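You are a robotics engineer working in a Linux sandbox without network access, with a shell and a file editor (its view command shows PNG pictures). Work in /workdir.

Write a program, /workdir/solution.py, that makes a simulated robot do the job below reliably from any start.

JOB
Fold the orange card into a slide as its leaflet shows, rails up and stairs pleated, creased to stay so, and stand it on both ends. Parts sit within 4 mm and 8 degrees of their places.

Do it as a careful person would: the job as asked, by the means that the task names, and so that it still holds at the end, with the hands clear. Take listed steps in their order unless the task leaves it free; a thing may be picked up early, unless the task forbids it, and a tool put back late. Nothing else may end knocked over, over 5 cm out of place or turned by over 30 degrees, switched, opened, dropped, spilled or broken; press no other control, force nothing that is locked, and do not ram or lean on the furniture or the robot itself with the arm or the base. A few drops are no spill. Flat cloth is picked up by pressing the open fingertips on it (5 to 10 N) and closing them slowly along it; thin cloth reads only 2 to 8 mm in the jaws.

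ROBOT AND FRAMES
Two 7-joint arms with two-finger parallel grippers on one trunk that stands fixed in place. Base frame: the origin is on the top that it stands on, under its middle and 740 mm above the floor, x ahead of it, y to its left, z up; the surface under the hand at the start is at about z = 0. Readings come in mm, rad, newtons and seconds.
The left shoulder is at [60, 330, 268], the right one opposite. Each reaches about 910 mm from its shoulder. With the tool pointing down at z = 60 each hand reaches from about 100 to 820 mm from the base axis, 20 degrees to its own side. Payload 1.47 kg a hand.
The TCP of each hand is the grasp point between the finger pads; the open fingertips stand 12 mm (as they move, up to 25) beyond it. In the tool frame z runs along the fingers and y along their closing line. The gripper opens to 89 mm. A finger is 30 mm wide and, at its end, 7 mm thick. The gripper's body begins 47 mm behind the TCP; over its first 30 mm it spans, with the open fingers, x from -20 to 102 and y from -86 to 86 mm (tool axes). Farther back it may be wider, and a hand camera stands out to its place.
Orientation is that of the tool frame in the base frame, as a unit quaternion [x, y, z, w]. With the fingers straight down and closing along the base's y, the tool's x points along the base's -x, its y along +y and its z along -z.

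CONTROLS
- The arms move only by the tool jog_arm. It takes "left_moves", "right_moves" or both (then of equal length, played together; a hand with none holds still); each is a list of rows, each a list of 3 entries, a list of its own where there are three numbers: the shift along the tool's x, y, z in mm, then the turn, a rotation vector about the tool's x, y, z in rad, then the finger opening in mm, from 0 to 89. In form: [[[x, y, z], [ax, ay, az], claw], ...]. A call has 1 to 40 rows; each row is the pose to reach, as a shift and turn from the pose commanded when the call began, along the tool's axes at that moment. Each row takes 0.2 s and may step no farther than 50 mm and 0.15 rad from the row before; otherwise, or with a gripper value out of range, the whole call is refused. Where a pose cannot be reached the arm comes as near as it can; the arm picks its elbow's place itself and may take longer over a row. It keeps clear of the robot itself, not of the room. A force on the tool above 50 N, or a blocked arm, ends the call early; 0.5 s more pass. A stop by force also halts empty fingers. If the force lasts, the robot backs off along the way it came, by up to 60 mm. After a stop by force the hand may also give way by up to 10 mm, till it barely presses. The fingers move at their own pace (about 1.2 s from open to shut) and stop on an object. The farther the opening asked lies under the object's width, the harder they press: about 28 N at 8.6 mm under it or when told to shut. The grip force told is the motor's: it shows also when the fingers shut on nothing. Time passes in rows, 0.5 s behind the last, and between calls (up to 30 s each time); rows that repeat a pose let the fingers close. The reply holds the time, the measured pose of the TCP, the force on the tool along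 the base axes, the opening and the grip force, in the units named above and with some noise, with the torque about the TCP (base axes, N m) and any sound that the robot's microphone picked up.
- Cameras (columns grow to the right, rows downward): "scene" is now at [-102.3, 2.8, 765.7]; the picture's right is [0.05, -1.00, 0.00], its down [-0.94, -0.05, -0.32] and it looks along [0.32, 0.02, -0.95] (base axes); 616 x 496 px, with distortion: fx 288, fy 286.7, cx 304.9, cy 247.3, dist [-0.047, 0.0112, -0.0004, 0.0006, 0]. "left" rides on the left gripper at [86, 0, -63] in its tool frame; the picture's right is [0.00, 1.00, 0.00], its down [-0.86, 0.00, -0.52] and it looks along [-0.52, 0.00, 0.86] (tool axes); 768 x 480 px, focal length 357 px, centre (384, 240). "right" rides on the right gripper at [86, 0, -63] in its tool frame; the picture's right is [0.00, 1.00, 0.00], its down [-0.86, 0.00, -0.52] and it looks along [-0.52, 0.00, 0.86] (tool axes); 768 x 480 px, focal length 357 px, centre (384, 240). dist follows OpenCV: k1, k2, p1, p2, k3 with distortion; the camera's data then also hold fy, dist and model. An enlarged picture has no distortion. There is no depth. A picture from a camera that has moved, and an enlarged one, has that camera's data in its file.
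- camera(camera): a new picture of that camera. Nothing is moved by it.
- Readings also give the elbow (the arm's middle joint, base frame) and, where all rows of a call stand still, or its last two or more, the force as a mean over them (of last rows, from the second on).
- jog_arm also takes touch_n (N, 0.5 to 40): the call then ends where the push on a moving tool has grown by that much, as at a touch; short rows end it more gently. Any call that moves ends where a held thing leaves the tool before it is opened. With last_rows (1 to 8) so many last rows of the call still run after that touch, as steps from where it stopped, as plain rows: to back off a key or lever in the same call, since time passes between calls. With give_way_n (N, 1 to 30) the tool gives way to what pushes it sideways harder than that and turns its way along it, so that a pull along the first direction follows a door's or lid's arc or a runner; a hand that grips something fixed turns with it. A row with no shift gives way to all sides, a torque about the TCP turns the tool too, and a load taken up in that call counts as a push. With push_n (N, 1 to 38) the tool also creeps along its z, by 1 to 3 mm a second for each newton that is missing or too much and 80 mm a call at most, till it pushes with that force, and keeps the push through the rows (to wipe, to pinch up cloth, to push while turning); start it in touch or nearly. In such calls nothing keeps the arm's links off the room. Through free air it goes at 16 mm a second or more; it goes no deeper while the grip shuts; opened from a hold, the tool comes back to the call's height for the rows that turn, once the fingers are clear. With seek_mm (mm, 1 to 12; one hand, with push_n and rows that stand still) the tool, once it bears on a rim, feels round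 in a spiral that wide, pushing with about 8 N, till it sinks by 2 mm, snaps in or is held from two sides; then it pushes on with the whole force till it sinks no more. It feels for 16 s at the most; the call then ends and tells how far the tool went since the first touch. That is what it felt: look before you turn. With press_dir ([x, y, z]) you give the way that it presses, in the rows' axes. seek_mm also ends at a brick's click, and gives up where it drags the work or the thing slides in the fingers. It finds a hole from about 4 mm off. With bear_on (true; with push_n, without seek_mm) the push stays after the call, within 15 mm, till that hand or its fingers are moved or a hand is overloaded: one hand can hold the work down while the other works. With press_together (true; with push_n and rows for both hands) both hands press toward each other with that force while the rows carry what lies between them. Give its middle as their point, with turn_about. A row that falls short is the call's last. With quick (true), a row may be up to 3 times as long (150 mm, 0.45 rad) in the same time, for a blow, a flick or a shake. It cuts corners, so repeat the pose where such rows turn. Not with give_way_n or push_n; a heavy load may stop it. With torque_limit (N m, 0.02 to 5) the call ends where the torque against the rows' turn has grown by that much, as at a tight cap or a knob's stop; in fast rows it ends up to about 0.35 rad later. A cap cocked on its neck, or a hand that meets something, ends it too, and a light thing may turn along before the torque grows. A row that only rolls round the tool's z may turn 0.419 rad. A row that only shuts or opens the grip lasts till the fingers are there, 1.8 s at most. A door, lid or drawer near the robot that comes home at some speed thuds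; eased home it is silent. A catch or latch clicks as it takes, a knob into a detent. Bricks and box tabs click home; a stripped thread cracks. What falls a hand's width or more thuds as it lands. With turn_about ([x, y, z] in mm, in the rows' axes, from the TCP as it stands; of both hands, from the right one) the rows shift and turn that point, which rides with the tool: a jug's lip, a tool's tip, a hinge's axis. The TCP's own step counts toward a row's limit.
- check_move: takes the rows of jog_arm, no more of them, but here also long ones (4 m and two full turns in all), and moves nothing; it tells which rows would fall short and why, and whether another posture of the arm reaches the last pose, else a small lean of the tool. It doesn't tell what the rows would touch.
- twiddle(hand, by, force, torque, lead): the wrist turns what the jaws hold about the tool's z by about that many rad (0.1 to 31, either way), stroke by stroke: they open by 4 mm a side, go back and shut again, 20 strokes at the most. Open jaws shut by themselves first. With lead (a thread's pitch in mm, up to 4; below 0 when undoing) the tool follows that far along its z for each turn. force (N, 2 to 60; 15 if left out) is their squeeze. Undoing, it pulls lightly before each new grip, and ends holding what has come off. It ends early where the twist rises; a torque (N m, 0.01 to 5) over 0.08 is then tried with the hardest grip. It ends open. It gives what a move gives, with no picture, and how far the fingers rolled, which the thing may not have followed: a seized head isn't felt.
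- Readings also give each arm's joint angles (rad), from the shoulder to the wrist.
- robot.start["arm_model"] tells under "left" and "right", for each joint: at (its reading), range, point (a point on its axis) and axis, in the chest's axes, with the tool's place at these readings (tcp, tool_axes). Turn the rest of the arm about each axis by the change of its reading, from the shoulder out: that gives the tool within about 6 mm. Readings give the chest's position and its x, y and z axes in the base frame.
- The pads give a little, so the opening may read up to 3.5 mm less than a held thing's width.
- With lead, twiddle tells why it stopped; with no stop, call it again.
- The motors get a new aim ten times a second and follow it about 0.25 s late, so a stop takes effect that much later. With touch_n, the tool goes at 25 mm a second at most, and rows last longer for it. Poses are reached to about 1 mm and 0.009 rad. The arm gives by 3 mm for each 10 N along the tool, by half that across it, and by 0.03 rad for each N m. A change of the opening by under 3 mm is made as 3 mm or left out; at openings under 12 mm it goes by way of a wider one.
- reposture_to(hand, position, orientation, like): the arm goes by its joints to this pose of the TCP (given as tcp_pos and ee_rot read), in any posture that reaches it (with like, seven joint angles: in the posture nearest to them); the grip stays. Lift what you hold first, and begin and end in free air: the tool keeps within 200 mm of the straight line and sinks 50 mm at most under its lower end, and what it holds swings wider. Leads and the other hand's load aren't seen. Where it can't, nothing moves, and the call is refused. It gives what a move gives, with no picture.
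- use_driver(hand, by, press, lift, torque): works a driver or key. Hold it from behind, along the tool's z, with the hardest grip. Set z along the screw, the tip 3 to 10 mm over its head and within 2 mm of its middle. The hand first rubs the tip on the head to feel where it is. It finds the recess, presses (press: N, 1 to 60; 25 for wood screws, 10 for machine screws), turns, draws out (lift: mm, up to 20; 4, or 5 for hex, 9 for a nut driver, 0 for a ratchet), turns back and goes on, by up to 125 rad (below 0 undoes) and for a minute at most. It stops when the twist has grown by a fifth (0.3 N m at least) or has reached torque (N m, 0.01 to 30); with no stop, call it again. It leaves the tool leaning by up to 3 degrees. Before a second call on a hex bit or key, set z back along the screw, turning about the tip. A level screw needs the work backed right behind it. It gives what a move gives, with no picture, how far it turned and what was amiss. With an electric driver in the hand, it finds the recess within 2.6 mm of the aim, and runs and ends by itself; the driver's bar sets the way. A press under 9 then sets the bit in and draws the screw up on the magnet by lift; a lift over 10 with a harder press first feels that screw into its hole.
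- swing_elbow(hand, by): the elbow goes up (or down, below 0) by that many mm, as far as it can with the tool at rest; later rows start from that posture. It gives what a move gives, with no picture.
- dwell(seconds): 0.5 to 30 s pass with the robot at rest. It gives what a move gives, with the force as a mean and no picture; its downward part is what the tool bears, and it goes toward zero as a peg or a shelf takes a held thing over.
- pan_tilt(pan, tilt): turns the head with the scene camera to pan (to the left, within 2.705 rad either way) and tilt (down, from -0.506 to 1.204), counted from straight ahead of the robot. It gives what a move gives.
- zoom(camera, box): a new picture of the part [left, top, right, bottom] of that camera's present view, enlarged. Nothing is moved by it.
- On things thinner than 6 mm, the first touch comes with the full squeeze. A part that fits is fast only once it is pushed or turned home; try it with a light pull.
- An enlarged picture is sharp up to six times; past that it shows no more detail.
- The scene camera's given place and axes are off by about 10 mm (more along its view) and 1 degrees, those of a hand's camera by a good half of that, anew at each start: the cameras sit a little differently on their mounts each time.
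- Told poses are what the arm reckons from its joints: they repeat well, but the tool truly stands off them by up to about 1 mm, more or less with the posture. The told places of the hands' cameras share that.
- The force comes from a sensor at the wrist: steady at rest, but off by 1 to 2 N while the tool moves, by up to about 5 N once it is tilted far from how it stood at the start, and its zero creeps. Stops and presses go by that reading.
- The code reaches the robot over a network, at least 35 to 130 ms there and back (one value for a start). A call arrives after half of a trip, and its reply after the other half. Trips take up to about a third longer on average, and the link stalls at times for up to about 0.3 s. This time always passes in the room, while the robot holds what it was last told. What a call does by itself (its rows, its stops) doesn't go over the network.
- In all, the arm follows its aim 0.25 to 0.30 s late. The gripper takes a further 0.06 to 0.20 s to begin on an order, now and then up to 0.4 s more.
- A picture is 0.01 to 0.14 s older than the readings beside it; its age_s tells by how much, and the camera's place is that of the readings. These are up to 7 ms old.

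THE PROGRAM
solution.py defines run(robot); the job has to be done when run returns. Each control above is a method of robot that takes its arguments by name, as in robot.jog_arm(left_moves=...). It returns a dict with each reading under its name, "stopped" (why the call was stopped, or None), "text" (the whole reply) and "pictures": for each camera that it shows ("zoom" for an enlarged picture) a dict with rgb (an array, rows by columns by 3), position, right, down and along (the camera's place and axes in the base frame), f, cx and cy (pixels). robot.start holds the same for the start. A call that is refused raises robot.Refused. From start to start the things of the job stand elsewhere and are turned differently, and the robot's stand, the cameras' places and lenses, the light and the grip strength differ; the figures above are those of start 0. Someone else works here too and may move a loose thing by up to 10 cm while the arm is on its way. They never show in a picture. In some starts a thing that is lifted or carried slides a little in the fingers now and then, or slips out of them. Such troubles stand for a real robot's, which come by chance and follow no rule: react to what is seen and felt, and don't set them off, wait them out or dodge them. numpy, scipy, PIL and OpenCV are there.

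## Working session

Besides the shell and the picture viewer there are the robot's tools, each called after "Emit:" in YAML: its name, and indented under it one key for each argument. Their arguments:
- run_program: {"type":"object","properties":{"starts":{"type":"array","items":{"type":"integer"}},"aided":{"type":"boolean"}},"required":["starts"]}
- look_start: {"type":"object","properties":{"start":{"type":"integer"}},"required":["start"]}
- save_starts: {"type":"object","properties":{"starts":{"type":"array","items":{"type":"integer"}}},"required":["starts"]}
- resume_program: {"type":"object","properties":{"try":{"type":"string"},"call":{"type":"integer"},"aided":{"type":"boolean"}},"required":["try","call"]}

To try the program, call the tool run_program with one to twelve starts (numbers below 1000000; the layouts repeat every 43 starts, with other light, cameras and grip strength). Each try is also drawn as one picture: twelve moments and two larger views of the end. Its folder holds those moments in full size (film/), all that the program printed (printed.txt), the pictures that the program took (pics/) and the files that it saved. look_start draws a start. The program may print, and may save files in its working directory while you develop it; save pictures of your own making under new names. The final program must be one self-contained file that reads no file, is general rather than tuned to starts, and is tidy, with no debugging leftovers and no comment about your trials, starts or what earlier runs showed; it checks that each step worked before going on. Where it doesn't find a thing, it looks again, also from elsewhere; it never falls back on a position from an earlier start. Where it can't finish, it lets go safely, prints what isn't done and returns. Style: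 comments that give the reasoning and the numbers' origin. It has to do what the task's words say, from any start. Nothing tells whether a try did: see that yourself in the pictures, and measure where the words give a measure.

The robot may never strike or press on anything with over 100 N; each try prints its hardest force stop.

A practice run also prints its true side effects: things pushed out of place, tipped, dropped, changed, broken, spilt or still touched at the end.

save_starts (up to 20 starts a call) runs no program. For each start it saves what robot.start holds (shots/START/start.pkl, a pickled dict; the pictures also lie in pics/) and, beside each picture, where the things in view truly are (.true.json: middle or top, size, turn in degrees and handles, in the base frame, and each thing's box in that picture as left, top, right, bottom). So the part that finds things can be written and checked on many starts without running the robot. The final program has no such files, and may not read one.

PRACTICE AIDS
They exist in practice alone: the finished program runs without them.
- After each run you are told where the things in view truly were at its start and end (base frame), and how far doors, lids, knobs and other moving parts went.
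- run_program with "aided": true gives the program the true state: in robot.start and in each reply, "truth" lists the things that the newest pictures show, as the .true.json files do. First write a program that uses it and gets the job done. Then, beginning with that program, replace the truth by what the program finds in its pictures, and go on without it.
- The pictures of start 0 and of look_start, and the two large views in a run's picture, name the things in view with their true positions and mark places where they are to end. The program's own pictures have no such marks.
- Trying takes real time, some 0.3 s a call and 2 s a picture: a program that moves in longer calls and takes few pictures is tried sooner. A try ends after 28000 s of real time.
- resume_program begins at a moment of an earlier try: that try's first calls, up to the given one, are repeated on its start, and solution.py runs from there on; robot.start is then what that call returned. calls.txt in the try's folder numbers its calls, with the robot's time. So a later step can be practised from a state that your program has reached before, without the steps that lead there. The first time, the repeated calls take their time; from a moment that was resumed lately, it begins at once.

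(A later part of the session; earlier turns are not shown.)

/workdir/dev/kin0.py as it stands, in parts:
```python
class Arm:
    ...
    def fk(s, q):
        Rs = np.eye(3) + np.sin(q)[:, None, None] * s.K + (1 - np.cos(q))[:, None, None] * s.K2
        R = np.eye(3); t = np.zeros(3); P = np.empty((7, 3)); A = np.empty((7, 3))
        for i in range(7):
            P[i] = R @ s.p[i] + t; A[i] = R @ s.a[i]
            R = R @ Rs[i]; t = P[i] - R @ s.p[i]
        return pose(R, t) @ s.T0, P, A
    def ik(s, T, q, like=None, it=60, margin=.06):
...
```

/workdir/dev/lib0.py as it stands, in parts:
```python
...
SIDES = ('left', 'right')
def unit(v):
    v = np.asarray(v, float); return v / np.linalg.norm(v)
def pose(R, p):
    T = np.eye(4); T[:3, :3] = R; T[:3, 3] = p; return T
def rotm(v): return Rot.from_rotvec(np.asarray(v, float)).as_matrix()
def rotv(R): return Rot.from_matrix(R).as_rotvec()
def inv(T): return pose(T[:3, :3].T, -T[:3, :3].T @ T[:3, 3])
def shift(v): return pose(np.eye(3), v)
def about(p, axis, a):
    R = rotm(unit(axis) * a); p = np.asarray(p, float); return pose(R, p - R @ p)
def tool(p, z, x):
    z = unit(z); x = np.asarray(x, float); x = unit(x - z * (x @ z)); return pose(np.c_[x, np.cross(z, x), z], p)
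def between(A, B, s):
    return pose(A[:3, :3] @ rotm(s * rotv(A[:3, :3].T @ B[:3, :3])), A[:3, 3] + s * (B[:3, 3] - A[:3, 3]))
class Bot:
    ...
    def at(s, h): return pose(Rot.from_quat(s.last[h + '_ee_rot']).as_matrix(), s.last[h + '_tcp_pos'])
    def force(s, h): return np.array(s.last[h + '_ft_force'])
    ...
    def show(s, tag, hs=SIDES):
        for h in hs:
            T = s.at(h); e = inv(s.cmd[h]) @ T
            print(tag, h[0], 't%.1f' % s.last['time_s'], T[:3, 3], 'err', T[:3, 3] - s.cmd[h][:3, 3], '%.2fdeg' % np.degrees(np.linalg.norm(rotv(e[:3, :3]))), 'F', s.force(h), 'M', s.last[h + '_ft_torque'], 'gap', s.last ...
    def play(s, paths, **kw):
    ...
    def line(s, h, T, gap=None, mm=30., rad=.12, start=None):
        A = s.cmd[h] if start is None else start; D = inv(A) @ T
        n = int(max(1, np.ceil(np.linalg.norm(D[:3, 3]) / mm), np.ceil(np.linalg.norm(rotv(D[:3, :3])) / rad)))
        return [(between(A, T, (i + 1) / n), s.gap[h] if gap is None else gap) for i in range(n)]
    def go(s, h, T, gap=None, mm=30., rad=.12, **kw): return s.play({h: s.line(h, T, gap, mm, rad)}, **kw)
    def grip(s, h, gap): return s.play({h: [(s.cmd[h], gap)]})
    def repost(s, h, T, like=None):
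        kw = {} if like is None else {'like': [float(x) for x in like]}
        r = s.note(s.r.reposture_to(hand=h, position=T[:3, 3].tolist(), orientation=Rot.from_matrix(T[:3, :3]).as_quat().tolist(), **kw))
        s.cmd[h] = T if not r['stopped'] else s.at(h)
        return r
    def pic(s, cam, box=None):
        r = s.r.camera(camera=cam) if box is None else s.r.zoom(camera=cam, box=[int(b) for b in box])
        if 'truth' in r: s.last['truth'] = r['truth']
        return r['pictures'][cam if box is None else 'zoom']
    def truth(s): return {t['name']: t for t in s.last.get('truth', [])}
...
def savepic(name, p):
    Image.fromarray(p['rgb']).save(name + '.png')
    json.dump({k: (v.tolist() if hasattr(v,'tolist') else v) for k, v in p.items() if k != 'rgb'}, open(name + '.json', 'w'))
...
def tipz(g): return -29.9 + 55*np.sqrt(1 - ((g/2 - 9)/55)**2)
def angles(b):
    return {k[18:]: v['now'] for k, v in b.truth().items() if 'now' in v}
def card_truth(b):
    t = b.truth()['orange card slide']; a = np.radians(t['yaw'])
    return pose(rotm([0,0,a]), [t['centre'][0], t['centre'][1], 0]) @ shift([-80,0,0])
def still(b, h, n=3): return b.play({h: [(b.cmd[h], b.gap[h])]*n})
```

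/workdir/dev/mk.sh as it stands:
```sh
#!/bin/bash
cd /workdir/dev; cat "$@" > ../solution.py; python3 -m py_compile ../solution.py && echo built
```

View /workdir/start0/pics/000_scene.png

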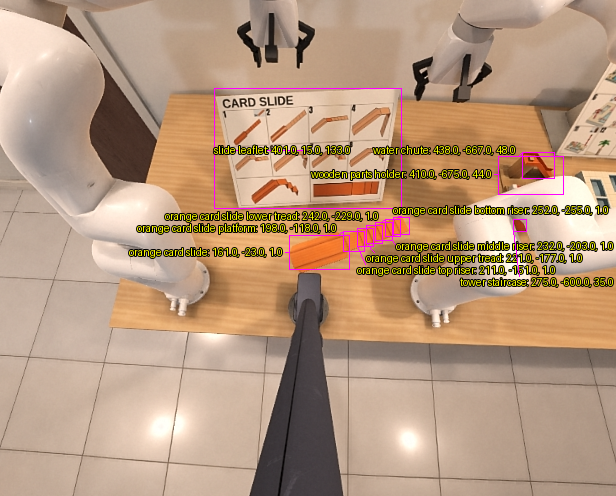

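```bash
cd /workdir && cat runs/014_start26/printed.txt | cut -c1-260 && cat runs/014_start26/calls.txt | cut -c1-200 && python3 -c "
import pickle
s=pickle.load(open('shots/26/start.pkl','rb'))
for k,v in s.items():
    if k not in('pictures','text','arm_model'): print(k,v)
"; cat shots/26/pics/*scene.true.json | head -c 2500; ls shots/26/pics
```

```text
[176.07  90.9    0.  ]
press l t11.5 [146.   27.6  26.8] err [ 0.62 -0.39  1.41] 0.01deg F [0.  1.1 5.6] M [0.13, -0.03, 0.01] gap 19.6 0.2 
[2.717, -1.124, -1.583, 2.681, -1.372, 1.168, -2.953]
dragged l t12.9 [180.6  46.3  26.8] err [-144.25  -76.36    1.41] 7.52deg F [0.1 0.3 5.2] M [0.07, -0.1, 0.05] gap 19.6 0.1 
[2.576, -1.674, -1.543, 2.693, -1.59, 1.674, -3.067]
[201.56 102.64   0.  ] {'name': 'orange card slide', 'centre': [164.0, 32.0, 1.0], 'size': [160.0, 48.0, 2.0], 'yaw': -118.0, 'tilt': 0, 'foot_top_z': [0.0, 2.0]}
[ 2.05 -1.96 -2.1   1.74 -2.99 -1.35 -2.99] 1.0304877085759636
rep l t17.8 [240.8 177.6 119.9] err [-0.38  0.44 -0.1 ] 0.01deg F [0.1 1.5 0.7] M [0.09, -0.04, 0.12] gap 19.6 0.1 
[0.36, 0.473, -0.569, 2.55, 0.948, 1.878, -1.569]
pre l t19.2 [232.  157.4  57.7] err [0. 0. 0.] 0.00deg F [-0.3  0.7  6. ] M [0.26, -0.07, 0.05] gap 16.1 0.1 stopped in row 5 (left hand): the force on the tool passed its limit at 64 N (the readings
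in l t20.7 [233.  154.4  56.6] err [0. 0. 0.] 0.00deg F [1.2 3.1 5.5] M [0.41, -0.21, 0.08] gap 19.9 0.1 stopped in row 4 (left hand): the force on the tool passed its limit at 71 N (the readings
shut l t22.9 [231.  153.2  55.8] err [-2.  -1.2 -0.8] 2.04deg F [0.3 1.6 0.2] M [0.01, 0.0, 0.09] gap 0.0 23.1 
lift l t24.9 [199.5 101.2  61.4] err [-1.78 -0.91  1.4 ] 2.03deg F [0.4 1.8 0.6] M [0.08, -0.02, 0.09] gap 0.0 23.2 
{'near rail': 1.0, 'far rail': 0.0, 'platform': 0.0, 'top riser': -0.0, 'upper tread': -0.0, 'middle riser': 0.0, 'lower tread': 0.0, 'bottom riser': 0.0}
{'near rail': 1.0, 'far rail': 0.0, 'platform': 0.0, 'top riser': -0.0, 'upper tread': -0.0, 'middle riser': 0.0}
station l t31.2 [332.6 177.7 337.6] err [ 2.6  7.7 -2.4] 1.95deg F [0.2 1.9 0.7] M [0.1, -0.02, 0.08] gap 0.0 23.0 
[0.504, -0.19, -0.789, 2.468, 1.086, 1.922, -2.368]
{'far rail': 0.0, 'near rail': 1.0}
 -0.01, 0.0]
right_finger_gap: 88.9
right_gripper_force: 0.1
right_joint angles: [0.496, -0.501, -0.271, 1.936, -0.129, 1.689, -2.899]
right_elbow: [-17.9, -387.9, 548.9]
left joints allow a turn about the tool's z of: [0.698, -5.411]
chest position: [0.0, 0.0, 268.1]
chest axes: [[1.0, 0.0, 0.0], [0.0, 1.0, 0.0], [0.0, 0.0, 1.0]]
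head pan, tilt: [-0.12, 1.119]
stops so far: 2, the hardest at 71 N
1 1.2 s jog_arm
2 3.4 s jog_arm
3 7.3 s jog_arm
4 8.9 s jog_arm
5 10.3 s jog_arm
6 11.5 s jog_arm
7 12.9 s jog_arm
8 14.2 s jog_arm
9 14.3 s camera
10 14.4 s camera
11 17.8 s reposture_to
12 19.2 s jog_arm
13 19.3 s camera
14 20.7 s jog_arm
15 21.7 s jog_arm
16 22.9 s jog_arm
17 24.9 s jog_arm
18 24.9 s camera
19 25.2 s camera
20 27.8 s jog_arm
21 27.8 s camera
22 31.2 s jog_arm
23 31.3 s camera
stopped None
time_s 0.0
left_tcp_pos [375.6, 270.5, 335.2]
left_ee_rot [0.001, 1.0, 0.0, -0.001]
left_ft_force [0.0, 0.0, 0.0]
left_ft_torque [0.0, 0.0, 0.0]
left_finger_gap 88.9
left_gripper_force 0.1
left_joint angles [1.398, -0.887, -0.754, 2.183, -0.562, 1.672, -2.342]
left_elbow [59.9, 536.0, 483.0]
right_tcp_pos [385.4, -69.0, 306.4]
right_ee_rot [0.0, 1.0, 0.0, 0.0]
right_ft_force [0.0, 0.0, 0.0]
right_ft_torque [0.0, 0.0, 0.0]
right_finger_gap 88.9
right_gripper_force 0.1
right_joint angles [0.648, -0.211, 0.026, 2.039, 0.005, 1.312, -2.47]
right_elbow [50.9, -334.9, 566.0]
chest position [0.0, 0.0, 268.1]
chest axes [[1.0, 0.0, 0.0], [0.0, 1.0, 0.0], [0.0, 0.0, 1.0]]
head pan, tilt [-0.12, 1.119]
{"time_s": 0.0, "things": [{"name": "orange card slide", "centre": [141.0, 19.0, 1.0], "size": [160.0, 48.0, 2.0], "yaw": -116.0, "tilt": 0, "foot_top_z": [0.0, 2.0], "box": [245, 278, 310, 315]}, {"name": "orange card slide far rail", "centre": [170.0, 4.0, 1.0], "moves": "turns", "axis": [-0.44, -0.9, 0.0], "pivot": [163.0, 9.0, 1.0], "now": 0.0, "shut_open": [92.0, 0.0], "box": [253, 274, 308, 296]}, {"name": "orange card slide platform", "centre": [97.0, -73.0, 1.0], "moves": "turns", "axis": [-0.9, 0.44, 0.0], "pivot": [106.0, -53.0, 1.0], "now": -0.0, "shut_open": [-42.0, 0.0], "box": [304, 297, 326, 321]},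 {"name": "orange card slide near rail", "centre": [111.0, 32.0, 1.0], "moves": "turns", "axis": [0.44, 0.9, 0.0], "pivot": [120.0, 30.0, 1.0], "now": 0.0, "shut_open": [92.0, 0.0], "box": [245, 295, 302, 318]}, {"name": "orange card slide top riser", "centre": [81.0, -106.0, 1.0], "moves": "turns", "axis": [-0.9, 0.44, 0.0], "pivot": [87.0, -93.0, 1.0], "now": -0.0, "shut_open": [-94.0, 0.0], "box": [321, 302, 337, 324]}, {"name": "orange card slide upper tread", "centre": [69.0, -131.0, 1.0], "moves": "turns", "axis": [-0.9, 0.44, 0.0], "pivot": [75.0, -118.0, 1.0], "now": -0.0, "shut_open": [94.0, 0.0], "box": [332, 307, 347, 328]}]}000_left.json
000_left.png
000_left.true.json
000_right.json
000_right.png
000_right.true.json
000_scene.json
000_scene.png
000_scene.true.json
```

```bash
cd /workdir && ls runs/014_start26 runs/014_start26/film runs/014_start26/pics; cat dev/grid.py dev/mont.py
```

```text
runs/014_start26:
calls.txt
film
film.png
lift.json
lift.png
pics
pre.json
pre.png
printed.txt
solution.py
st.json
st.png

runs/014_start26/film:
00_0s.png
01_7s.png
02_7s.png
03_13s.png
04_14s.png
05_14s.png
06_21s.png
07_21s.png
08_25s.png
09_31s.png
10_31s.png
11_31s.png

runs/014_start26/pics:
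000_left.json
000_left.png
000_right.json
000_right.png
000_scene.json
000_scene.png
011_left.json
011_left.png
012_scene.json
012_scene.png
015_left.json
015_left.png
021_left.json
021_left.png
022_scene.json
022_scene.png
024_left.json
024_left.png
027_left.json
027_left.png
exec(open('/workdir/dev/lib0.py').read())
def loadpic(n):
    p={k:(np.array(v) if isinstance(v,list) else v) for k,v in json.load(open(n+'.json')).items()}
    p['rgb']=np.array(Image.open(n+'.png').convert('RGB')); return p
def rectify(p,O,U,V,ur,vr,res,step=None,gain=1):
    u=np.arange(ur[0],ur[1],res); v=np.arange(vr[0],vr[1],res)
    X=np.asarray(O,float)+u[None,:,None]*np.asarray(U,float)+v[:,None,None]*np.asarray(V,float)
    m=proj(p,X).astype(np.float32); im=cv2.remap(p['rgb'],m[...,0],m[...,1],cv2.INTER_CUBIC)
    if gain!=1: im=(255*(im/255.)**gain).astype(np.uint8)
    if step:
        for a in np.arange(np.ceil(ur[0]/step)*step,ur[1],step):
            c=int((a-ur[0])/res); im[::4,c]=(0,255,255); cv2.putText(im,'%d'%a,(c+1,10),0,.35,(0,0,255))
        for a in np.arange(np.ceil(vr[0]/step)*step,vr[1],step):
            c=int((a-vr[0])/res); im[c,::4]=(0,255,255); cv2.putText(im,'%d'%a,(1,c-1),0,.35,(0,0,255))
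    return im
import sys
from PIL import Image
# usage: mont.py out cols width files...
out,cols,w=sys.argv[1],int(sys.argv[2]),int(sys.argv[3]); fs=sys.argv[4:]
ims=[Image.open(f).convert('RGB') for f in fs]; ims=[im.resize((w,int(im.height*w/im.width)),Image.LANCZOS) for im in ims]
h=max(im.height for im in ims); rows=(len(ims)+cols-1)//cols
W=Image.new('RGB',(w*cols,h*rows))
for k,im in enumerate(ims): W.paste(im,(w*(k%cols),h*(k//cols)))
W.save(out)
```

```bash
cd /workdir && cat > /tmp/t1.py <<'E'
exec(open('dev/lib0.py').read()); exec(open('dev/kin0.py').read())
s=pickle.load(open('shots/26/start.pkl','rb'))
A=Arm(s,'left'); q=np.array(s['left_joint angles']); T=A.fk(q)[0]
C=pose(rotm([0,0,np.radians(-116)]),[176.07,90.9,0])
H=lambda w: tool([70,0,w+tipz(20)],[0,0,-1],[-1,0,0])
W=[shift([0,0,380-T[2,3]])@T, C@H(150), C@H(0.3)]
for T2 in W:
    for i in range(40):
        q,e=A.ik(between(T,T2,(i+1)/40),q,margin=0)
    T=T2; print(q,e, A.fk(q)[1][3])
q=np.array([2.717, -1.124, -1.583, 2.681, -1.372, 1.168, -2.953]); print(A.fk(q))
A=Arm(s,'right'); q=np.array(s['right_joint angles']); T=A.fk(q)[0]
W=[shift([0,0,380-T[2,3]])@T, tool([380,-300,420],[0,0,-1],[-1,0,0])]
for T2 in W:
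    for i in range(40):
        q,e=A.ik(between(T,T2,(i+1)/40),q,margin=0)
    T=T2; print(q,e, A.fk(q)[1][3])
print(A.p,A.a,A.T0)
E
python3 /tmp/t1.py
```

```text
[ 1.42 -0.84 -0.72  2.04 -0.52  1.77 -2.36] 8.86346126507062e-06 [ 65.53 523.76 494.03]
[ 2.61 -1.17 -1.07  2.56 -0.95  1.49 -3.05] 9.3893283207259e-05 [308.32 421.23 404.59]
[ 2.72 -1.15 -1.59  2.68 -1.39  1.19 -2.95] 2.6036308797212985e-08 [325.5  391.68 387.77]
(array([[  0.44,   0.9 ,   0.  , 145.73],
       [  0.9 ,  -0.44,  -0.  ,  27.66],
       [ -0.  ,   0.  ,  -1.  ,  27.22],
       [  0.  ,   0.  ,   0.  ,   1.  ]]), array([[ 60.  , 330.  , 268.1 ],
       [ 60.  , 330.  , 268.1 ],
       [300.75, 438.88, 394.7 ],
       [322.68, 391.15, 394.09],
       [191.22,  88.51, 273.94],
       [191.22,  88.51, 273.94],
       [145.72,  27.65, 177.02]]), array([[ 0.  ,  0.  , -1.  ],
       [ 0.41, -0.91,  0.  ],
       [-0.82, -0.37, -0.43],
       [ 0.39,  0.19, -0.9 ],
       [ 0.55,  0.74,  0.39],
       [ 0.8 , -0.6 ,  0.  ],
       [-0.  ,  0.  ,  1.  ]]))
[ 0.65 -0.19  0.03  1.81  0.    1.52 -2.47] 1.7416420194998568e-05 [  55.24 -331.96  565.73]
[ 0.5  -0.5  -0.27  1.93 -0.13  1.69 -2.9 ] 4.167110857218496e-08 [ -17.42 -388.14  549.59]
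[[  60.   -330.    268.1 ]
 [  60.   -330.    268.1 ]
 [  60.   -330.02  561.09]
 [ 112.47 -330.03  561.11]
 [  34.94 -329.99  903.65]
 [  34.94 -329.99  903.65]
 [ -41.02 -329.94 1000.58]] [[ 0.  0.  1.]
 [-0.  1.  0.]
 [-0.  0.  1.]
 [-0.  1. -0.]
 [ 0.  0.  1.]
 [ 0.  1. -0.]
 [-0.  0.  1.]] [[  -1.      0.     -0.    -40.97]
 [  -0.     -1.      0.   -329.97]
 [  -0.      0.      1.   1150.38]
 [   0.      0.      0.      1.  ]]
```

```bash
cd /workdir
cat > /tmp/t2.py <<'E'
exec(open('dev/lib0.py').read()); exec(open('dev/kin0.py').read())
s=pickle.load(open('shots/26/start.pkl','rb'))
def card2(x,y,deg): return pose(rotm([0,0,np.radians(deg)]), [x,y,0])
def follow(A,q,W):
    T=A.fk(q)[0]; m=9; out=[]
    for T2 in W:
        D=inv(T)@T2; n=int(max(1,np.linalg.norm(D[:3,3])/15,np.linalg.norm(rotv(D[:3,:3]))/.06))
        for i in range(n):
            q,e=A.ik(between(T,T2,(i+1)/n),q,margin=0)
            m=min(m,(q-A.lo).min(),(A.hi-q).min(), 9 if e<1e-3 else -e)
        T=T2; out.append(q)
    return out,m
A=Arm(s,'left'); q=np.array(s['left_joint angles']); T=A.fk(q)[0]
C=pose(rotm([0,0,np.radians(-116)]),[176.07,90.9,0]); C2=card2(365,180,-125)
for x in ([1,0,0],[0,1,0],[0,-1,0],[-1,0,0]):
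    H=lambda w: tool([70,0,w+tipz(20)],[0,0,-1],x)
    o,m=follow(A,q,[shift([0,0,380-T[2,3]])@T, C@H(150), C@H(0), C2@H(0), C2@H(150)]); print(x,m); print(np.array(o))
E
python3 /tmp/t2.py
```

```text
[1, 0, 0] 0.32737995749395044
[[ 1.42 -0.84 -0.72  2.04 -0.52  1.77 -2.36]
 [ 1.37 -0.48 -0.07  2.65 -0.04  0.97 -0.7 ]
 [ 1.38 -0.04 -0.09  2.81 -0.01  0.37 -0.72]
 [ 1.1   0.03 -0.43  2.73  0.03  0.39 -1.54]
 [ 1.05 -0.42 -0.37  2.58 -0.18  0.96 -1.37]]
[0, 1, 0] 0.3277250184855567
[[ 1.42 -0.84 -0.72  2.04 -0.52  1.77 -2.36]
 [ 0.95 -0.5   0.33  2.65  0.19  0.98  0.68]
 [ 0.87 -0.04  0.43  2.81  0.05  0.37  0.81]
 [ 0.57  0.02  0.09  2.73 -0.01  0.39  0.06]
 [ 0.58 -0.39  0.08  2.58  0.04  0.95  0.02]]
[0, -1, 0] -0.07602574554308197
[[ 1.42 -0.84 -0.72  2.04 -0.52  1.77 -2.36]
 [ 1.82 -0.54 -0.5   2.64 -0.3   1.01 -2.05]
 [ 1.96 -0.05 -0.69  2.81 -0.08  0.37 -2.24]
 [ 1.42  0.03 -0.74  2.73  0.06  0.39 -3.05]
 [ 1.31 -0.48 -0.62  2.57 -0.32  0.99 -2.82]]
[-1, 0, 0] -0.6357664862401937
[[ 1.42 -0.84 -0.72  2.04 -0.52  1.77 -2.36]
 [ 2.61 -1.17 -1.07  2.56 -0.95  1.49 -3.05]
 [ 2.72 -1.14 -1.59  2.68 -1.39  1.18 -2.95]
 [ 2.17 -1.58 -1.56  2.6  -1.57  1.59 -3.05]
 [ 2.69 -2.02 -0.79  2.43 -1.42  2.46 -3.05]]
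```

View /workdir/runs/014_start26/film.png

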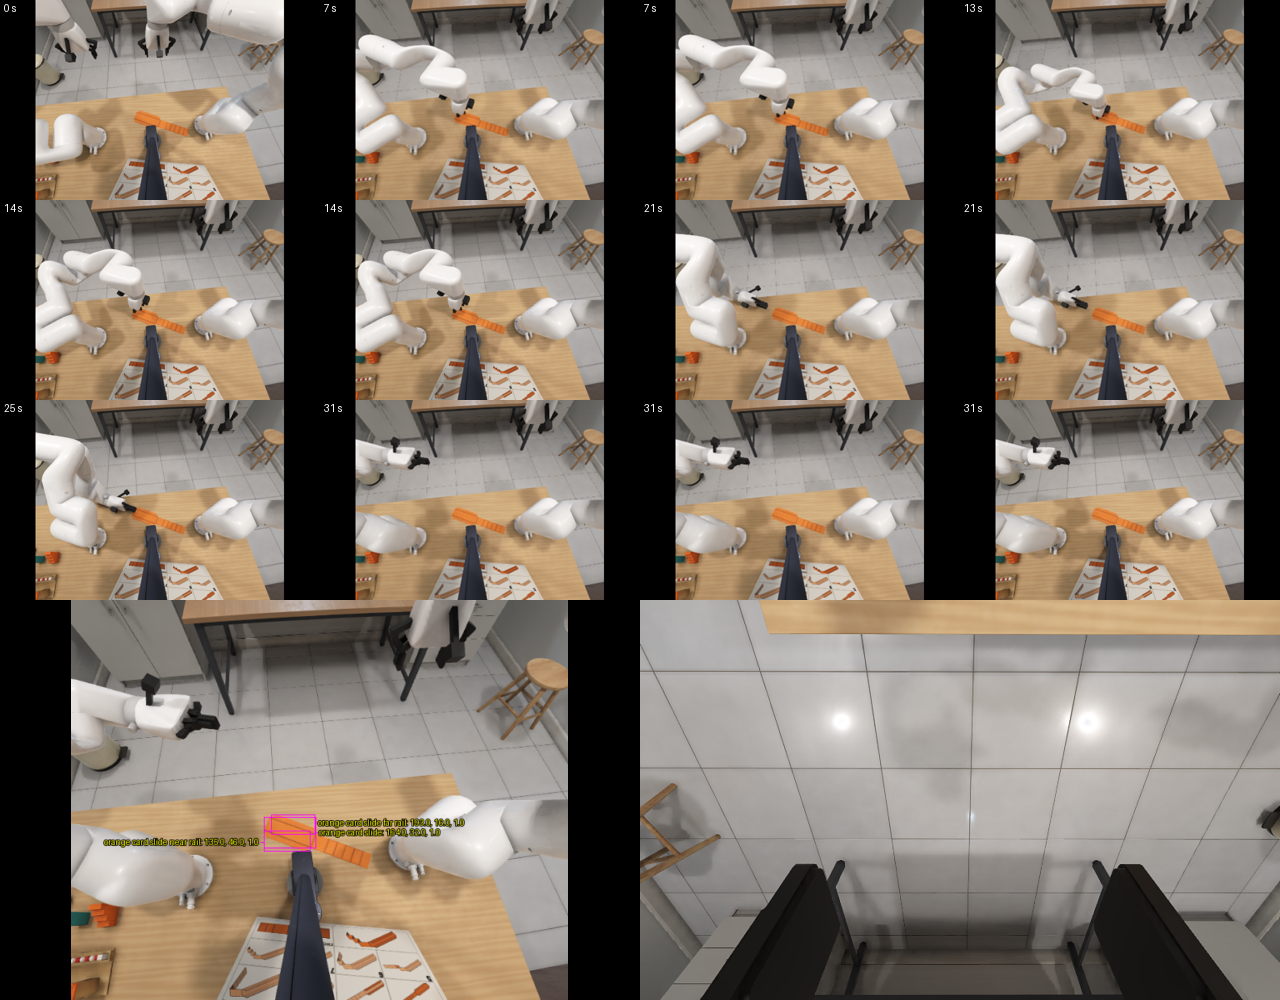

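```bash
cd /workdir && cat > dev/e5.py <<'E'
def card2(x,y,deg): return pose(rotm([0,0,np.radians(deg)]), [x,y,0])
def run(robot):
    b = Bot(robot); AL=Arm(robot.start,'left'); AR=Arm(robot.start,'right')
    C = card_truth(b); print(C[:3,3])
    up = lambda h: shift([0,0,380-b.cmd[h][2,3]]) @ b.cmd[h]
    b.play({h: b.line(h, up(h)) for h in SIDES})
    b.go('right', tool([380,-300,420],[0,0,-1],[-1,0,0]))
    h='left'; g=20
    H=lambda w: tool([70,0,w+tipz(g)],[0,0,-1],[1,0,0])
    b.go(h, C@H(150), g); b.go(h, C@H(8)); b.go(h, C@H(0.3), mm=2); still(b,h); b.show('press',[h]); print(b.last['left_joint angles'])
    C2=card2(385,150,-140)
    b.go(h, C2@H(0.3), mm=12); b.show('dragged',[h]); print(b.last['left_joint angles'])
    b.go(h, C2@H(150)); savepic('edge',b.pic('left')); b.pic('scene'); C3=card_truth(b); print(C3[:3,3], b.truth()['orange card slide'])
    if np.linalg.norm(C3[:3,3]-C2[:3,3])>12: return
    G=lambda u,w=0.9: C3@tool([u-24.4,0,w],[1,0,0],[0,1,0])
    b.repost(h, G(-40,120), like=[0.36,0.47,-0.57,2.55,0.95,1.88,-1.57]); b.show('rep',[h]); print(b.last['left_joint angles'])
    b.go(h, G(-20), 20); savepic('pre', b.pic('left')); b.show('pre',[h])
    if b.last['stopped']: return
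    b.go(h, G(22), mm=8); b.show('in',[h]); b.grip(h,0); still(b,h); b.show('shut',[h])
    b.go(h, G(22,60), mm=10); b.show('lift',[h]); savepic('lift', b.pic('left')); b.pic('scene'); print(angles(b))
    b.go(h, G(22,340)); b.pic('left'); print(angles(b))
    S=tool([430,170,340],[-.3,-.95,0],[0,0,1]); 
    b.go(h, S); b.show('station',[h]); print(b.last['left_joint angles']); savepic('st', b.pic('left')); b.pic('scene'); print(angles(b)); print(b.truth())
E
dev/mk.sh lib0.py kin0.py e5.py
```

```text
built
```

Emit:
run_program:
  starts: [26]
  aided: true

```text
start 26: the program ran to its end; ended at 17 s after 10 calls; force stops 0; side effects: none; picture: runs/015_start26/film.png
truly, at the start (base frame, mm): orange card slide middle [141.0, 19.0, 1.0], turned -116.0 degrees; orange card slide far rail middle [170.0, 4.0, 1.0], turned to 0.0 degrees (shut 92.0, open 0.0); orange card slide platform middle [97.0, -73.0, 1.0], turned to -0.0 degrees (shut -42.0, open 0.0); orange card slide near rail middle [111.0, 32.0, 1.0], turned to 0.0 degrees (shut 92.0, open 0.0); orange card slide top riser middle [81.0, -106.0, 1.0], turned to -0.0 degrees (shut -94.0, open 0.0); orange card slide upper tread middle [69.0, -131.0, 1.0], turned to -0.0 degrees (shut 94.0, open 0.0)
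truly, at the end (base frame, mm): orange card slide middle [278.0, 89.0, 1.0], turned -132.0 degrees; orange card slide far rail middle [301.0, 67.0, 1.0], turned to -0.0 degrees (shut 92.0, open 0.0); orange card slide near rail middle [253.0, 110.0, 1.0], turned to 0.8 degrees (shut 92.0, open 0.0); orange card slide platform middle [210.0, 14.0, 1.0], turned to -0.1 degrees (shut -42.0, open 0.0); orange card slide top riser middle [186.0, -13.0, 1.0], turned to 0.1 degrees (shut -94.0, open 0.0); orange card slide upper tread middle [167.0, -34.0, 1.0], turned to 0.1 degrees (shut 94.0, open 0.0); orange card slide middle riser middle [148.0, -55.0, 1.0], turned to 0.0 degrees (shut -94.0, open 0.0); orange card slide lower tread middle [129.0, -76.0, 1.0], turned to 0.0 degrees (shut 94.0, open 0.0); orange card slide bottom riser middle [111.0, -96.0, 1.0], turned to 0.0 degrees (shut -94.0, open 0.0)
truly, parts that move: orange card slide far rail turns from 92 (shut) to 0 (open) degrees: 0 at the start, 0 to 0 on the way, -0 at the end; orange card slide platform turns from -42 (shut) to 0 (open) degrees: -0 at the start, -0.2 to -0 on the way, -0.1 at the end; orange card slide near rail turns from 92 (shut) to 0 (open) degrees: 0 at the start, 0 to 0.8 on the way, 0.8 at the end; orange card slide top riser turns from -94 (shut) to 0 (open) degrees: -0 at the start, -0 to 0.1 on the way, 0.1 at the end; orange card slide upper tread turns from 94 (shut) to 0 (open) degrees: -0 at the start, -0 to 0.1 on the way, 0.1 at the end; orange card slide middle riser turns from -94 (shut) to 0 (open) degrees: -0 at the start, -0 to -0 on the way, 0 at the end; orange card slide lower tread turns from 94 (shut) to 0 (open) degrees: -0 at the start, -0 to -0 on the way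, 0 at the end; orange card slide bottom riser turns from -94 (shut) to 0 (open) degrees: -0 at the start, -0 to -0 on the way, 0 at the end
[176.07  90.9    0.  ]
press l t11.1 [145.9  27.7  27.3] err [ 0.52 -0.29  1.91] 0.01deg F [-0.6  1.1  5.3] M [0.05, 0.02, 0.0] gap 19.6 0.3 
[1.346, -0.045, -0.054, 2.806, -0.005, 0.382, -0.726]
dragged l t15.1 [331.4 105.5  27.2] err [0.02 0.5  1.81] 0.33deg F [-2.2 -1.5  6.2] M [0.05, 0.18, 0.01] gap 19.9 0.4 
[1.023, 0.061, -0.323, 2.674, 0.056, 0.414, -1.792]
[331.53 148.45   0.  ] {'name': 'orange card slide', 'centre': [278.0, 89.0, 1.0], 'size': [160.0, 48.0, 2.0], 'yaw': -132.0, 'tilt': 0, 'foot_top_z': [0.0, 2.0]}
```

```bash
cd /workdir && cat runs/015_start26/calls.txt && cat > dev/e6.py <<'E'
def run(robot):
    b = Bot(robot); h='left'; b.gap[h]=20
    def rel(tag):
        b.pic('scene'); C=card_truth(b); D=inv(C)@b.at(h)
        print(tag,'uv',D[:2,3],'ang %.1f'%np.degrees(np.arctan2(D[1,0],D[0,0])),'F',b.force(h),'z',b.at(h)[2,3], (b.last['stopped'] or '')[:60])
    rel('0')
    b.cmd[h]=shift([0,0,-1.9])@b.cmd[h]
    d=unit([1,.4,0])
    for k,(mm,pn) in enumerate([(4,8),(12,8),(4,15),(12,15),(25,15),(12,4)]):
        s=1 if k%2==0 else -1
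        T=shift(d*80*s)@b.cmd[h]
        b.play({h:[(b.cmd[h],20)]*3},push_n=pn); b.cmd[h]=b.at(h)
        T=shift(d*80*s)@b.cmd[h]
        b.go(h,T,mm=mm,push_n=pn); b.cmd[h]=b.at(h); rel('%s %s'%(mm,pn))
    print(b.last['text'][:600])
E
dev/mk.sh lib0.py kin0.py e6.py
```

```text
1 1.4 s jog_arm
2 3.5 s jog_arm
3 6.9 s jog_arm
4 8.5 s jog_arm
5 9.9 s jog_arm
6 11.1 s jog_arm
7 15.1 s jog_arm
8 16.6 s jog_arm
9 16.7 s camera
10 17.0 s camera
built
```

Emit:
resume_program:
  try: "015_start26"
  call: 6
  aided: true

```text
start 26: the program ran to its end; ended at 35 s after 19 calls; force stops 1, the hardest at 50 N; side effects: card slide is still touched; card slide near rail is still touched; picture: runs/016_start26/film.png
truly, at the start (base frame, mm): orange card slide middle [141.0, 19.0, 1.0], turned -116.0 degrees; orange card slide far rail middle [170.0, 4.0, 1.0], turned to 0.0 degrees (shut 92.0, open 0.0); orange card slide platform middle [97.0, -73.0, 1.0], turned to -0.0 degrees (shut -42.0, open 0.0); orange card slide near rail middle [111.0, 32.0, 1.0], turned to 0.0 degrees (shut 92.0, open 0.0); orange card slide top riser middle [81.0, -106.0, 1.0], turned to -0.0 degrees (shut -94.0, open 0.0); orange card slide upper tread middle [69.0, -131.0, 1.0], turned to -0.0 degrees (shut 94.0, open 0.0)
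truly, at the end (base frame, mm): orange card slide middle [130.0, -2.0, 1.0], turned -107.0 degrees; orange card slide near rail middle [99.0, 6.0, 1.0], turned to 0.0 degrees (shut 92.0, open 0.0); orange card slide far rail middle [161.0, -13.0, 1.0], turned to 0.9 degrees (shut 92.0, open 0.0); orange card slide platform middle [100.0, -100.0, 1.0], turned to 0.0 degrees (shut -42.0, open 0.0); orange card slide top riser middle [90.0, -134.0, 1.0], turned to 0.0 degrees (shut -94.0, open 0.0); orange card slide upper tread middle [81.0, -161.0, 1.0], turned to -0.0 degrees (shut 94.0, open 0.0); orange card slide middle riser middle [73.0, -188.0, 1.0], turned to -0.0 degrees (shut -94.0, open 0.0); orange card slide lower tread middle [65.0, -215.0, 1.0], turned to 0.0 degrees (shut 94.0, open 0.0); orange card slide bottom riser middle [57.0, -242.0, 1.0], turned to 0.0 degrees (shut -94.0, open 0.0); slide leaflet middle [-210.0, -43.0, 133.0], turned 78.0 degrees
truly, parts that move: orange card slide far rail turns from 92 (shut) to 0 (open) degrees: 0 at the start, 0 to 0.9 on the way, 0.9 at the end; orange card slide platform turns from -42 (shut) to 0 (open) degrees: -0 at the start, -0 to -0 on the way, 0 at the end; orange card slide near rail turns from 92 (shut) to 0 (open) degrees: 0 at the start, 0 to 0.5 on the way, 0 at the end; orange card slide top riser turns from -94 (shut) to 0 (open) degrees: -0 at the start, -0 to -0 on the way, 0 at the end; orange card slide upper tread turns from 94 (shut) to 0 (open) degrees: -0 at the start, -0 to -0 on the way, -0 at the end; orange card slide middle riser turns from -94 (shut) to 0 (open) degrees: -0 at the start, -0 to -0 on the way, -0 at the end; orange card slide lower tread turns from 94 (shut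) to 0 (open) degrees: -0 at the start, -0 to -0 on the way, 0 at the end; orange card slide bottom riser turns from -94 (shut) to 0 (open) degrees: -0 at the start, -0 to -0 on the way, 0 at the end
0 uv [69.94  0.77] ang 0.0 F [-0.6  1.1  5.3] z 27.4 
4 8 uv [62.38  6.17] ang 1.0 F [-2.8 -1.8  7.5] z 27.3 
12 8 uv [ 73.54 -13.71] ang -2.9 F [2.6 1.6 8. ] z 27.2 
4 15 uv [70.83 -5.95] ang -2.2 F [-6.2 -2.2 15.6] z 27.2 
12 15 uv [ 74.94 -20.58] ang -4.8 F [ 3.8  2.4 12.9] z 26.9 
25 15 uv [ 75.31 -19.58] ang -5.0 F [-0.6  0.8  2.9] z 27.2 stopped in row 3 (left hand): the force on the tool passed i
12 4 uv [ 90.11 -42.29] ang -9.0 F [1.2 0.8 3.6] z 27.3 
time_s: 35.0
left_tcp_pos: [86.6, 0.7, 27.3]
left_ee_rot: [-0.53, 0.848, -0.001, 0.0]
left_ft_force: [1.2, 0.8, 3.6]
left_ft_torque: [0.03, -0.07, 0.03]
left_finger_gap: 19.6
left_gripper_force: 0.2
left_joint angles: [1.365, -0.002, 0.126, 2.754, -0.002, 0.387, -0.532]
left_elbow: [64.1, 277.8, 560.9]
right_tcp_pos: [379.3, -300.0, 420.2]
right_ee_rot: [0.0, 1.0, 0.0, 0.0]
right_ft_force: [-0.2, 0.0, 0.0]
right_ft_torque: [-0.01, -0.02, 0.0]
right_finger_gap: 88.9
right_gripper_force: 0.0
right_joint angles: [0.497, -0.499, -0.271, 1.934, -0.129, 1.691, -2.899]
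right_elbow: [-18.1, -388.2, 54
```

```bash
cd /workdir && cat > dev/e6.py <<'E'
def run(robot):
    b = Bot(robot); h='left'; b.gap[h]=20
    def rel(tag):
        b.pic('scene'); C=card_truth(b); D=inv(C)@b.at(h)
        print(tag,'uv',D[:2,3],'ang %.1f'%np.degrees(np.arctan2(D[1,0],D[0,0])),'F',b.force(h),'z',b.at(h)[2,3], (b.last['stopped'] or '')[:60]); return C
    C=rel('0')
    b.cmd[h]=shift([0,0,-1.9-1])@b.cmd[h]
    d=unit([1,.2,0])
    for s,mm in [(1,1.5),(-1,1.5),(1,3),(-1,3)]:
        b.go(h,shift(d*80*s)@b.cmd[h],mm=mm); C=rel('%s'%(mm))
    b.go(h,shift([0,0,30])@b.cmd[h]); g=70
    H=lambda w,u=90: C@tool([u,0,w+tipz(g)],[0,0,-1],[0,1,0])
    b.go(h,H(30),g); b.go(h,H(5)); b.go(h,H(-.7),mm=2); still(b,h); rel('wide')
    for s,mm in [(1,3)]:
        b.go(h,shift(d*80*s)@b.cmd[h],mm=mm); rel('%s'%(mm))
    b.go(h,b.cmd[h]@about([0,0,0],[0,0,1],.35),rad=.02); rel('rot')
    b.go(h,shift([0,0,30])@b.cmd[h]); b.go(h,shift([40,70,0])@b.cmd[h]); b.go(h,shift([0,0,-25])@b.cmd[h]);b.go(h,shift([0,0,-7])@b.cmd[h],mm=2); still(b,h); print(b.force(h))
    b.go(h,shift([0,30,0])@b.cmd[h],mm=3); still(b,h); print('table',b.force(h))
    b.go(h,shift([0,-30,0])@b.cmd[h],mm=3); still(b,h); print('table',b.force(h))
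E
dev/mk.sh lib0.py kin0.py e6.py
```

```text
built
```

Emit:
resume_program:
  try: "015_start26"
  call: 6
  aided: true

```text
start 26: the program ran to its end; ended at 78 s after 30 calls; force stops 1, the hardest at 50 N; side effects: card slide is still touched; picture: runs/017_start26/film.png
truly, at the start (base frame, mm): orange card slide middle [141.0, 19.0, 1.0], turned -116.0 degrees; orange card slide far rail middle [170.0, 4.0, 1.0], turned to 0.0 degrees (shut 92.0, open 0.0); orange card slide platform middle [97.0, -73.0, 1.0], turned to -0.0 degrees (shut -42.0, open 0.0); orange card slide near rail middle [111.0, 32.0, 1.0], turned to 0.0 degrees (shut 92.0, open 0.0); orange card slide top riser middle [81.0, -106.0, 1.0], turned to -0.0 degrees (shut -94.0, open 0.0); orange card slide upper tread middle [69.0, -131.0, 1.0], turned to -0.0 degrees (shut 94.0, open 0.0)
truly, at the end (base frame, mm): orange card slide middle [238.0, 34.0, 1.0], turned -117.0 degrees; orange card slide far rail middle [266.0, 18.0, 1.0], turned to 0.2 degrees (shut 92.0, open 0.0); orange card slide near rail middle [208.0, 48.0, 1.0], turned to 0.3 degrees (shut 92.0, open 0.0); orange card slide platform middle [191.0, -57.0, 1.0], turned to 0.0 degrees (shut -42.0, open 0.0); orange card slide top riser middle [175.0, -89.0, 1.0], turned to -0.0 degrees (shut -94.0, open 0.0); orange card slide upper tread middle [162.0, -114.0, 1.0], turned to -0.0 degrees (shut 94.0, open 0.0); orange card slide middle riser middle [149.0, -139.0, 1.0], turned to 0.0 degrees (shut -94.0, open 0.0); orange card slide lower tread middle [136.0, -164.0, 1.0], turned to 0.0 degrees (shut 94.0, open 0.0); orange card slide bottom riser middle [124.0, -189.0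, 1.0], turned to 0.0 degrees (shut -94.0, open 0.0)
truly, parts that move: orange card slide far rail turns from 92 (shut) to 0 (open) degrees: 0 at the start, 0 to 0.2 on the way, 0.2 at the end; orange card slide platform turns from -42 (shut) to 0 (open) degrees: -0 at the start, -0 to -0 on the way, 0 at the end; orange card slide near rail turns from 92 (shut) to 0 (open) degrees: 0 at the start, 0 to 0.3 on the way, 0.3 at the end; orange card slide top riser turns from -94 (shut) to 0 (open) degrees: -0 at the start, -0 to -0 on the way, -0 at the end; orange card slide upper tread turns from 94 (shut) to 0 (open) degrees: -0 at the start, -0 to -0 on the way, -0 at the end; orange card slide middle riser turns from -94 (shut) to 0 (open) degrees: -0 at the start, -0 to -0 on the way, 0 at the end; orange card slide lower tread turns from 94 (shut) to 0 (open) degrees: -0 at the start, -0 to -0 on the way, 0 at the end; orange card slide bottom riser turns from -94 (shut) to 0 (open) degrees: 0 at the start, 0 to 0 on the way, 0 at the end
0 uv [69.94  0.77] ang 0.0 F [-0.6  1.1  5.3] z 27.4 
1.5 uv [60.3  14.65] ang 0.9 F [-2.7 -0.9  6.1] z 27.3 
1.5 uv [62.3  -9.14] ang -1.0 F [-0.1  0.2  1.1] z 27.4 stopped in row 14 (left hand): the force on the tool passed 
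3 uv [22.23 46.14] ang 0.1 F [-0.3  0.1  0.4] z 27.3 
3 uv [ 67.79 -13.74] ang 0.0 F [-0.1  0.2 -0.1] z 27.5 
wide uv [91.23  0.92] ang 89.9 F [-1.4  2.3  7.4] z 20.5 
3 uv [86.34  0.76] ang 90.8 F [-3.3 -0.8  6.9] z 20.5 
rot uv [87.67  3.01] ang 71.4 F [ 0.8 -0.8  6.1] z 20.7 
[-3.7  0.2  8.1]
table [-0.8 -2.9  7.7]
table [-2.2  5.3 10.3]
```

```bash
cd /workdir
cat > dev/e7.py <<'E'
def card2(x,y,deg): return pose(rotm([0,0,np.radians(deg)]), [x,y,0])
def run(robot):
    b = Bot(robot); h='left'; g=53
    def rel(tag):
        b.pic('scene'); b.pic('left'); C=card_truth(b); D=inv(C)@b.at(h)
        print(tag,'uv',D[:2,3],'ang %.1f'%np.degrees(np.arctan2(D[1,0],D[0,0])),'F',b.force(h),'z',b.at(h)[2,3], b.last[h+'_finger_gap'],(b.last['stopped'] or '')[:60]); return C
    b.pic('scene'); C = card_truth(b)
    C=C@shift([0,0,0])
    # first with the chute's middle well clear of the post
    H=lambda w,u=171: tool([u,0,w+tipz(g)],[0,0,-1],[1,0,0])
    b.go(h, C@H(200,90), g); b.go(h, C@H(150,176)); b.go(h, C@H(5,176)); b.show('pre',[h])
    b.go(h, C@H(-3,176), mm=1, touch_n=2); b.show('touch',[h]); w=b.at(h)[2,3]-tipz(g)-.6; print(w)
    b.go(h, C@H(w,176)); still(b,h); rel('down')
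    C2=card2(385,150,-140)
    P0=C@H(w); P1=C2@H(w)
    b.go(h,P0,mm=3)
    for s in (.33,.66,1):
        b.go(h, between(P0,P1,s), mm=6); rel('%s'%s)
    b.go(h, C2@H(150)); C3=rel('up'); print(C3[:3,3])
    if np.linalg.norm(C3[:3,3]-C2[:3,3])>22: return
    G=lambda u,w=0.9: C3@tool([u-24.4,0,w],[1,0,0],[0,1,0])
    b.repost(h, G(-40,120), like=[0.36,0.47,-0.57,2.55,0.95,1.88,-1.57]); b.show('rep',[h]); print(b.last['left_joint angles'])
    b.go(h, G(-20), 20); savepic('pre', b.pic('left')); b.show('pre',[h])
    if b.last['stopped']: return
    b.go(h, G(22), mm=8); b.show('in',[h]); b.grip(h,0); still(b,h); b.show('shut',[h])
    b.go(h, G(22,60), mm=10); b.show('lift',[h]); savepic('lift', b.pic('left')); b.pic('scene'); print(angles(b))
    b.go(h, G(22,340)); b.pic('left'); print(angles(b))
    S=tool([430,170,340],[-.3,-.95,0],[0,0,1]); 
    b.go(h, S); b.show('station',[h]); print(b.last['left_joint angles']); savepic('st', b.pic('left')); b.pic('scene'); print(angles(b))
E
dev/mk.sh lib0.py kin0.py e7.py
```

```text
built
```

Emit:
resume_program:
  try: "015_start26"
  call: 2
  aided: true

```text
start 26: the program ran to its end; ended at 43 s after 36 calls; force stops 0; side effects: card slide is still touched; picture: runs/018_start26/film.png
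truly, at the start (base frame, mm): orange card slide middle [141.0, 19.0, 1.0], turned -116.0 degrees; orange card slide far rail middle [170.0, 4.0, 1.0], turned to 0.0 degrees (shut 92.0, open 0.0); orange card slide platform middle [97.0, -73.0, 1.0], turned to -0.0 degrees (shut -42.0, open 0.0); orange card slide near rail middle [111.0, 32.0, 1.0], turned to 0.0 degrees (shut 92.0, open 0.0); orange card slide top riser middle [81.0, -106.0, 1.0], turned to -0.0 degrees (shut -94.0, open 0.0); orange card slide upper tread middle [69.0, -131.0, 1.0], turned to -0.0 degrees (shut 94.0, open 0.0)
truly, at the end (base frame, mm): orange card slide middle [406.0, 92.0, 339.0], turned -107.0 degrees; orange card slide far rail middle [406.0, 91.0, 371.0], turned to 0.0 degrees (shut 92.0, open 0.0); orange card slide near rail middle [406.0, 92.0, 306.0], turned to 0.2 degrees (shut 92.0, open 0.0); orange card slide bottom riser middle [333.0, -147.0, 337.0], turned to -0.0 degrees (shut -94.0, open 0.0); orange card slide platform middle [376.0, -5.0, 338.0], turned to -0.3 degrees (shut -42.0, open 0.0); orange card slide lower tread middle [342.0, -120.0, 337.0], turned to -0.0 degrees (shut 94.0, open 0.0); orange card slide top riser middle [366.0, -40.0, 338.0], turned to -0.0 degrees (shut -94.0, open 0.0); orange card slide middle riser middle [350.0, -94.0, 337.0], turned to -0.0 degrees (shut -94.0, open 0.0); orange card slide upper tread middle [358.0, -67.0, 337.0], turned to -0.0 degrees (shut 94.0, open 0.0)
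truly, parts that move: orange card slide far rail turns from 92 (shut) to 0 (open) degrees: 0 at the start, 0 to 0 on the way, 0 at the end; orange card slide platform turns from -42 (shut) to 0 (open) degrees: -0 at the start, -0.3 to -0 on the way, -0.3 at the end; orange card slide near rail turns from 92 (shut) to 0 (open) degrees: 0 at the start, 0 to 0.2 on the way, 0.2 at the end; orange card slide top riser turns from -94 (shut) to 0 (open) degrees: -0 at the start, -0 to -0 on the way, -0 at the end; orange card slide upper tread turns from 94 (shut) to 0 (open) degrees: -0 at the start, -0 to -0 on the way, -0 at the end; orange card slide middle riser turns from -94 (shut) to 0 (open) degrees: -0 at the start, -0 to -0 on the way, -0 at the end; orange card slide lower tread turns from 94 (shut) to 0 (open) degrees: -0 at the start, -0 to -0 on the way, -0 at the end; orange card slide bottom riser turns from -94 (shut) to 0 (open) degrees: -0 at the start, -0 to -0 on the way, -0 at the end
pre l t9.9 [ 99.8 -66.8  25.9] err [ 0.88  0.48 -1.34] 0.12deg F [-0.2 -0.5 -0.3] M [0.09, -0.03, 0.0] gap 52.8 0.1 
touch l t11.7 [ 99.5 -67.1  22.7] err [0. 0. 0.] 0.00deg F [-0.1 -0.3  0.3] M [0.06, -0.02, 0.0] gap 52.8 0.1 stopped in row 6 (left hand): the force on the tool changed by as much as was asked; the c
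-0.1416340365355232
down uv [175.58   0.44] ang 0.0 F [-0.1 -0.4  0.3] z 22.7 52.8 
0.33 uv [171.89   0.7 ] ang -1.8 F [-2.  -1.   3.8] z 22.8 53.2 
0.66 uv [170.17   0.95] ang 1.2 F [-0.5  0.   0.4] z 22.6 52.8 
1 uv [170.39   1.18] ang 1.2 F [-0.5  0.2  0.5] z 22.6 52.8 
up uv [170.98   0.96] ang 1.2 F [-0.2  0.3 -0.5] z 171.9 52.8 
[386.17 148.35   0.  ]
rep l t27.7 [437.  189.2 120. ] err [0.78 0.33 0.  ] 0.09deg F [0.1 0.9 0.3] M [0.04, -0.03, 0.12] gap 52.8 0.1 
[-0.257, 0.955, 0.244, 1.511, 0.632, 2.042, -1.016]
pre l t29.3 [420.1 176.    0.3] err [-0.58 -0.29 -0.6 ] 0.19deg F [-0.1  1.3  0.2] M [0.03, -0.01, 0.19] gap 19.9 0.1 
in l t31.4 [387.5 149.7   1.1] err [-0.54 -0.16  0.2 ] 0.09deg F [0.6 1.  0.2] M [0.03, -0.02, 0.08] gap 19.9 0.1 
shut l t34.0 [388.2 149.6   1.2] err [ 0.16 -0.26  0.3 ] 0.18deg F [0.3 1.2 1.7] M [0.06, -0.01, 0.16] gap 2.1 23.4 
lift l t35.8 [387.9 150.2  60.1] err [-0.14  0.34  0.1 ] 0.09deg F [0.3 1.7 0.3] M [0.04, -0.03, 0.2] gap 2.1 23.9 
{'far rail': 0.0, 'near rail': 0.2, 'platform': -0.3, 'top riser': -0.0, 'upper tread': -0.0, 'middle riser': -0.0, 'lower tread': -0.0, 'bottom riser': -0.0}
{'far rail': 0.0, 'near rail': 0.2, 'platform': -0.3, 'top riser': -0.0, 'upper tread': -0.0, 'middle riser': -0.0, 'lower tread': -0.0, 'bottom riser': -0.0}
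station l t42.2 [429.7 170.4 339.9] err [-0.3  0.4 -0.1] 0.39deg F [ 0.   2.1 -0.1] M [0.02, 0.0, 0.12] gap 2.1 24.4 
[-0.517, 0.129, 0.298, 2.143, 1.192, 1.939, -2.33]
{'far rail': 0.0, 'near rail': 0.2, 'bottom riser': -0.0, 'platform': -0.3, 'lower tread': -0.0, 'top riser': -0.0, 'middle riser': -0.0, 'upper tread': -0.0}
```

```bash
cd /workdir
tail -8 runs/018_start26/calls.txt; python3 dev/mont.py /tmp/m.png 2 640 runs/018_start26/pre.png runs/018_start26/lift.png runs/018_start26/st.png runs/018_start26/film/11*
```

```text
31 35.8 s jog_arm
32 35.8 s camera
33 36.2 s camera
34 38.8 s jog_arm
35 38.9 s camera
36 42.2 s jog_arm
37 42.3 s camera
38 42.6 s camera
```

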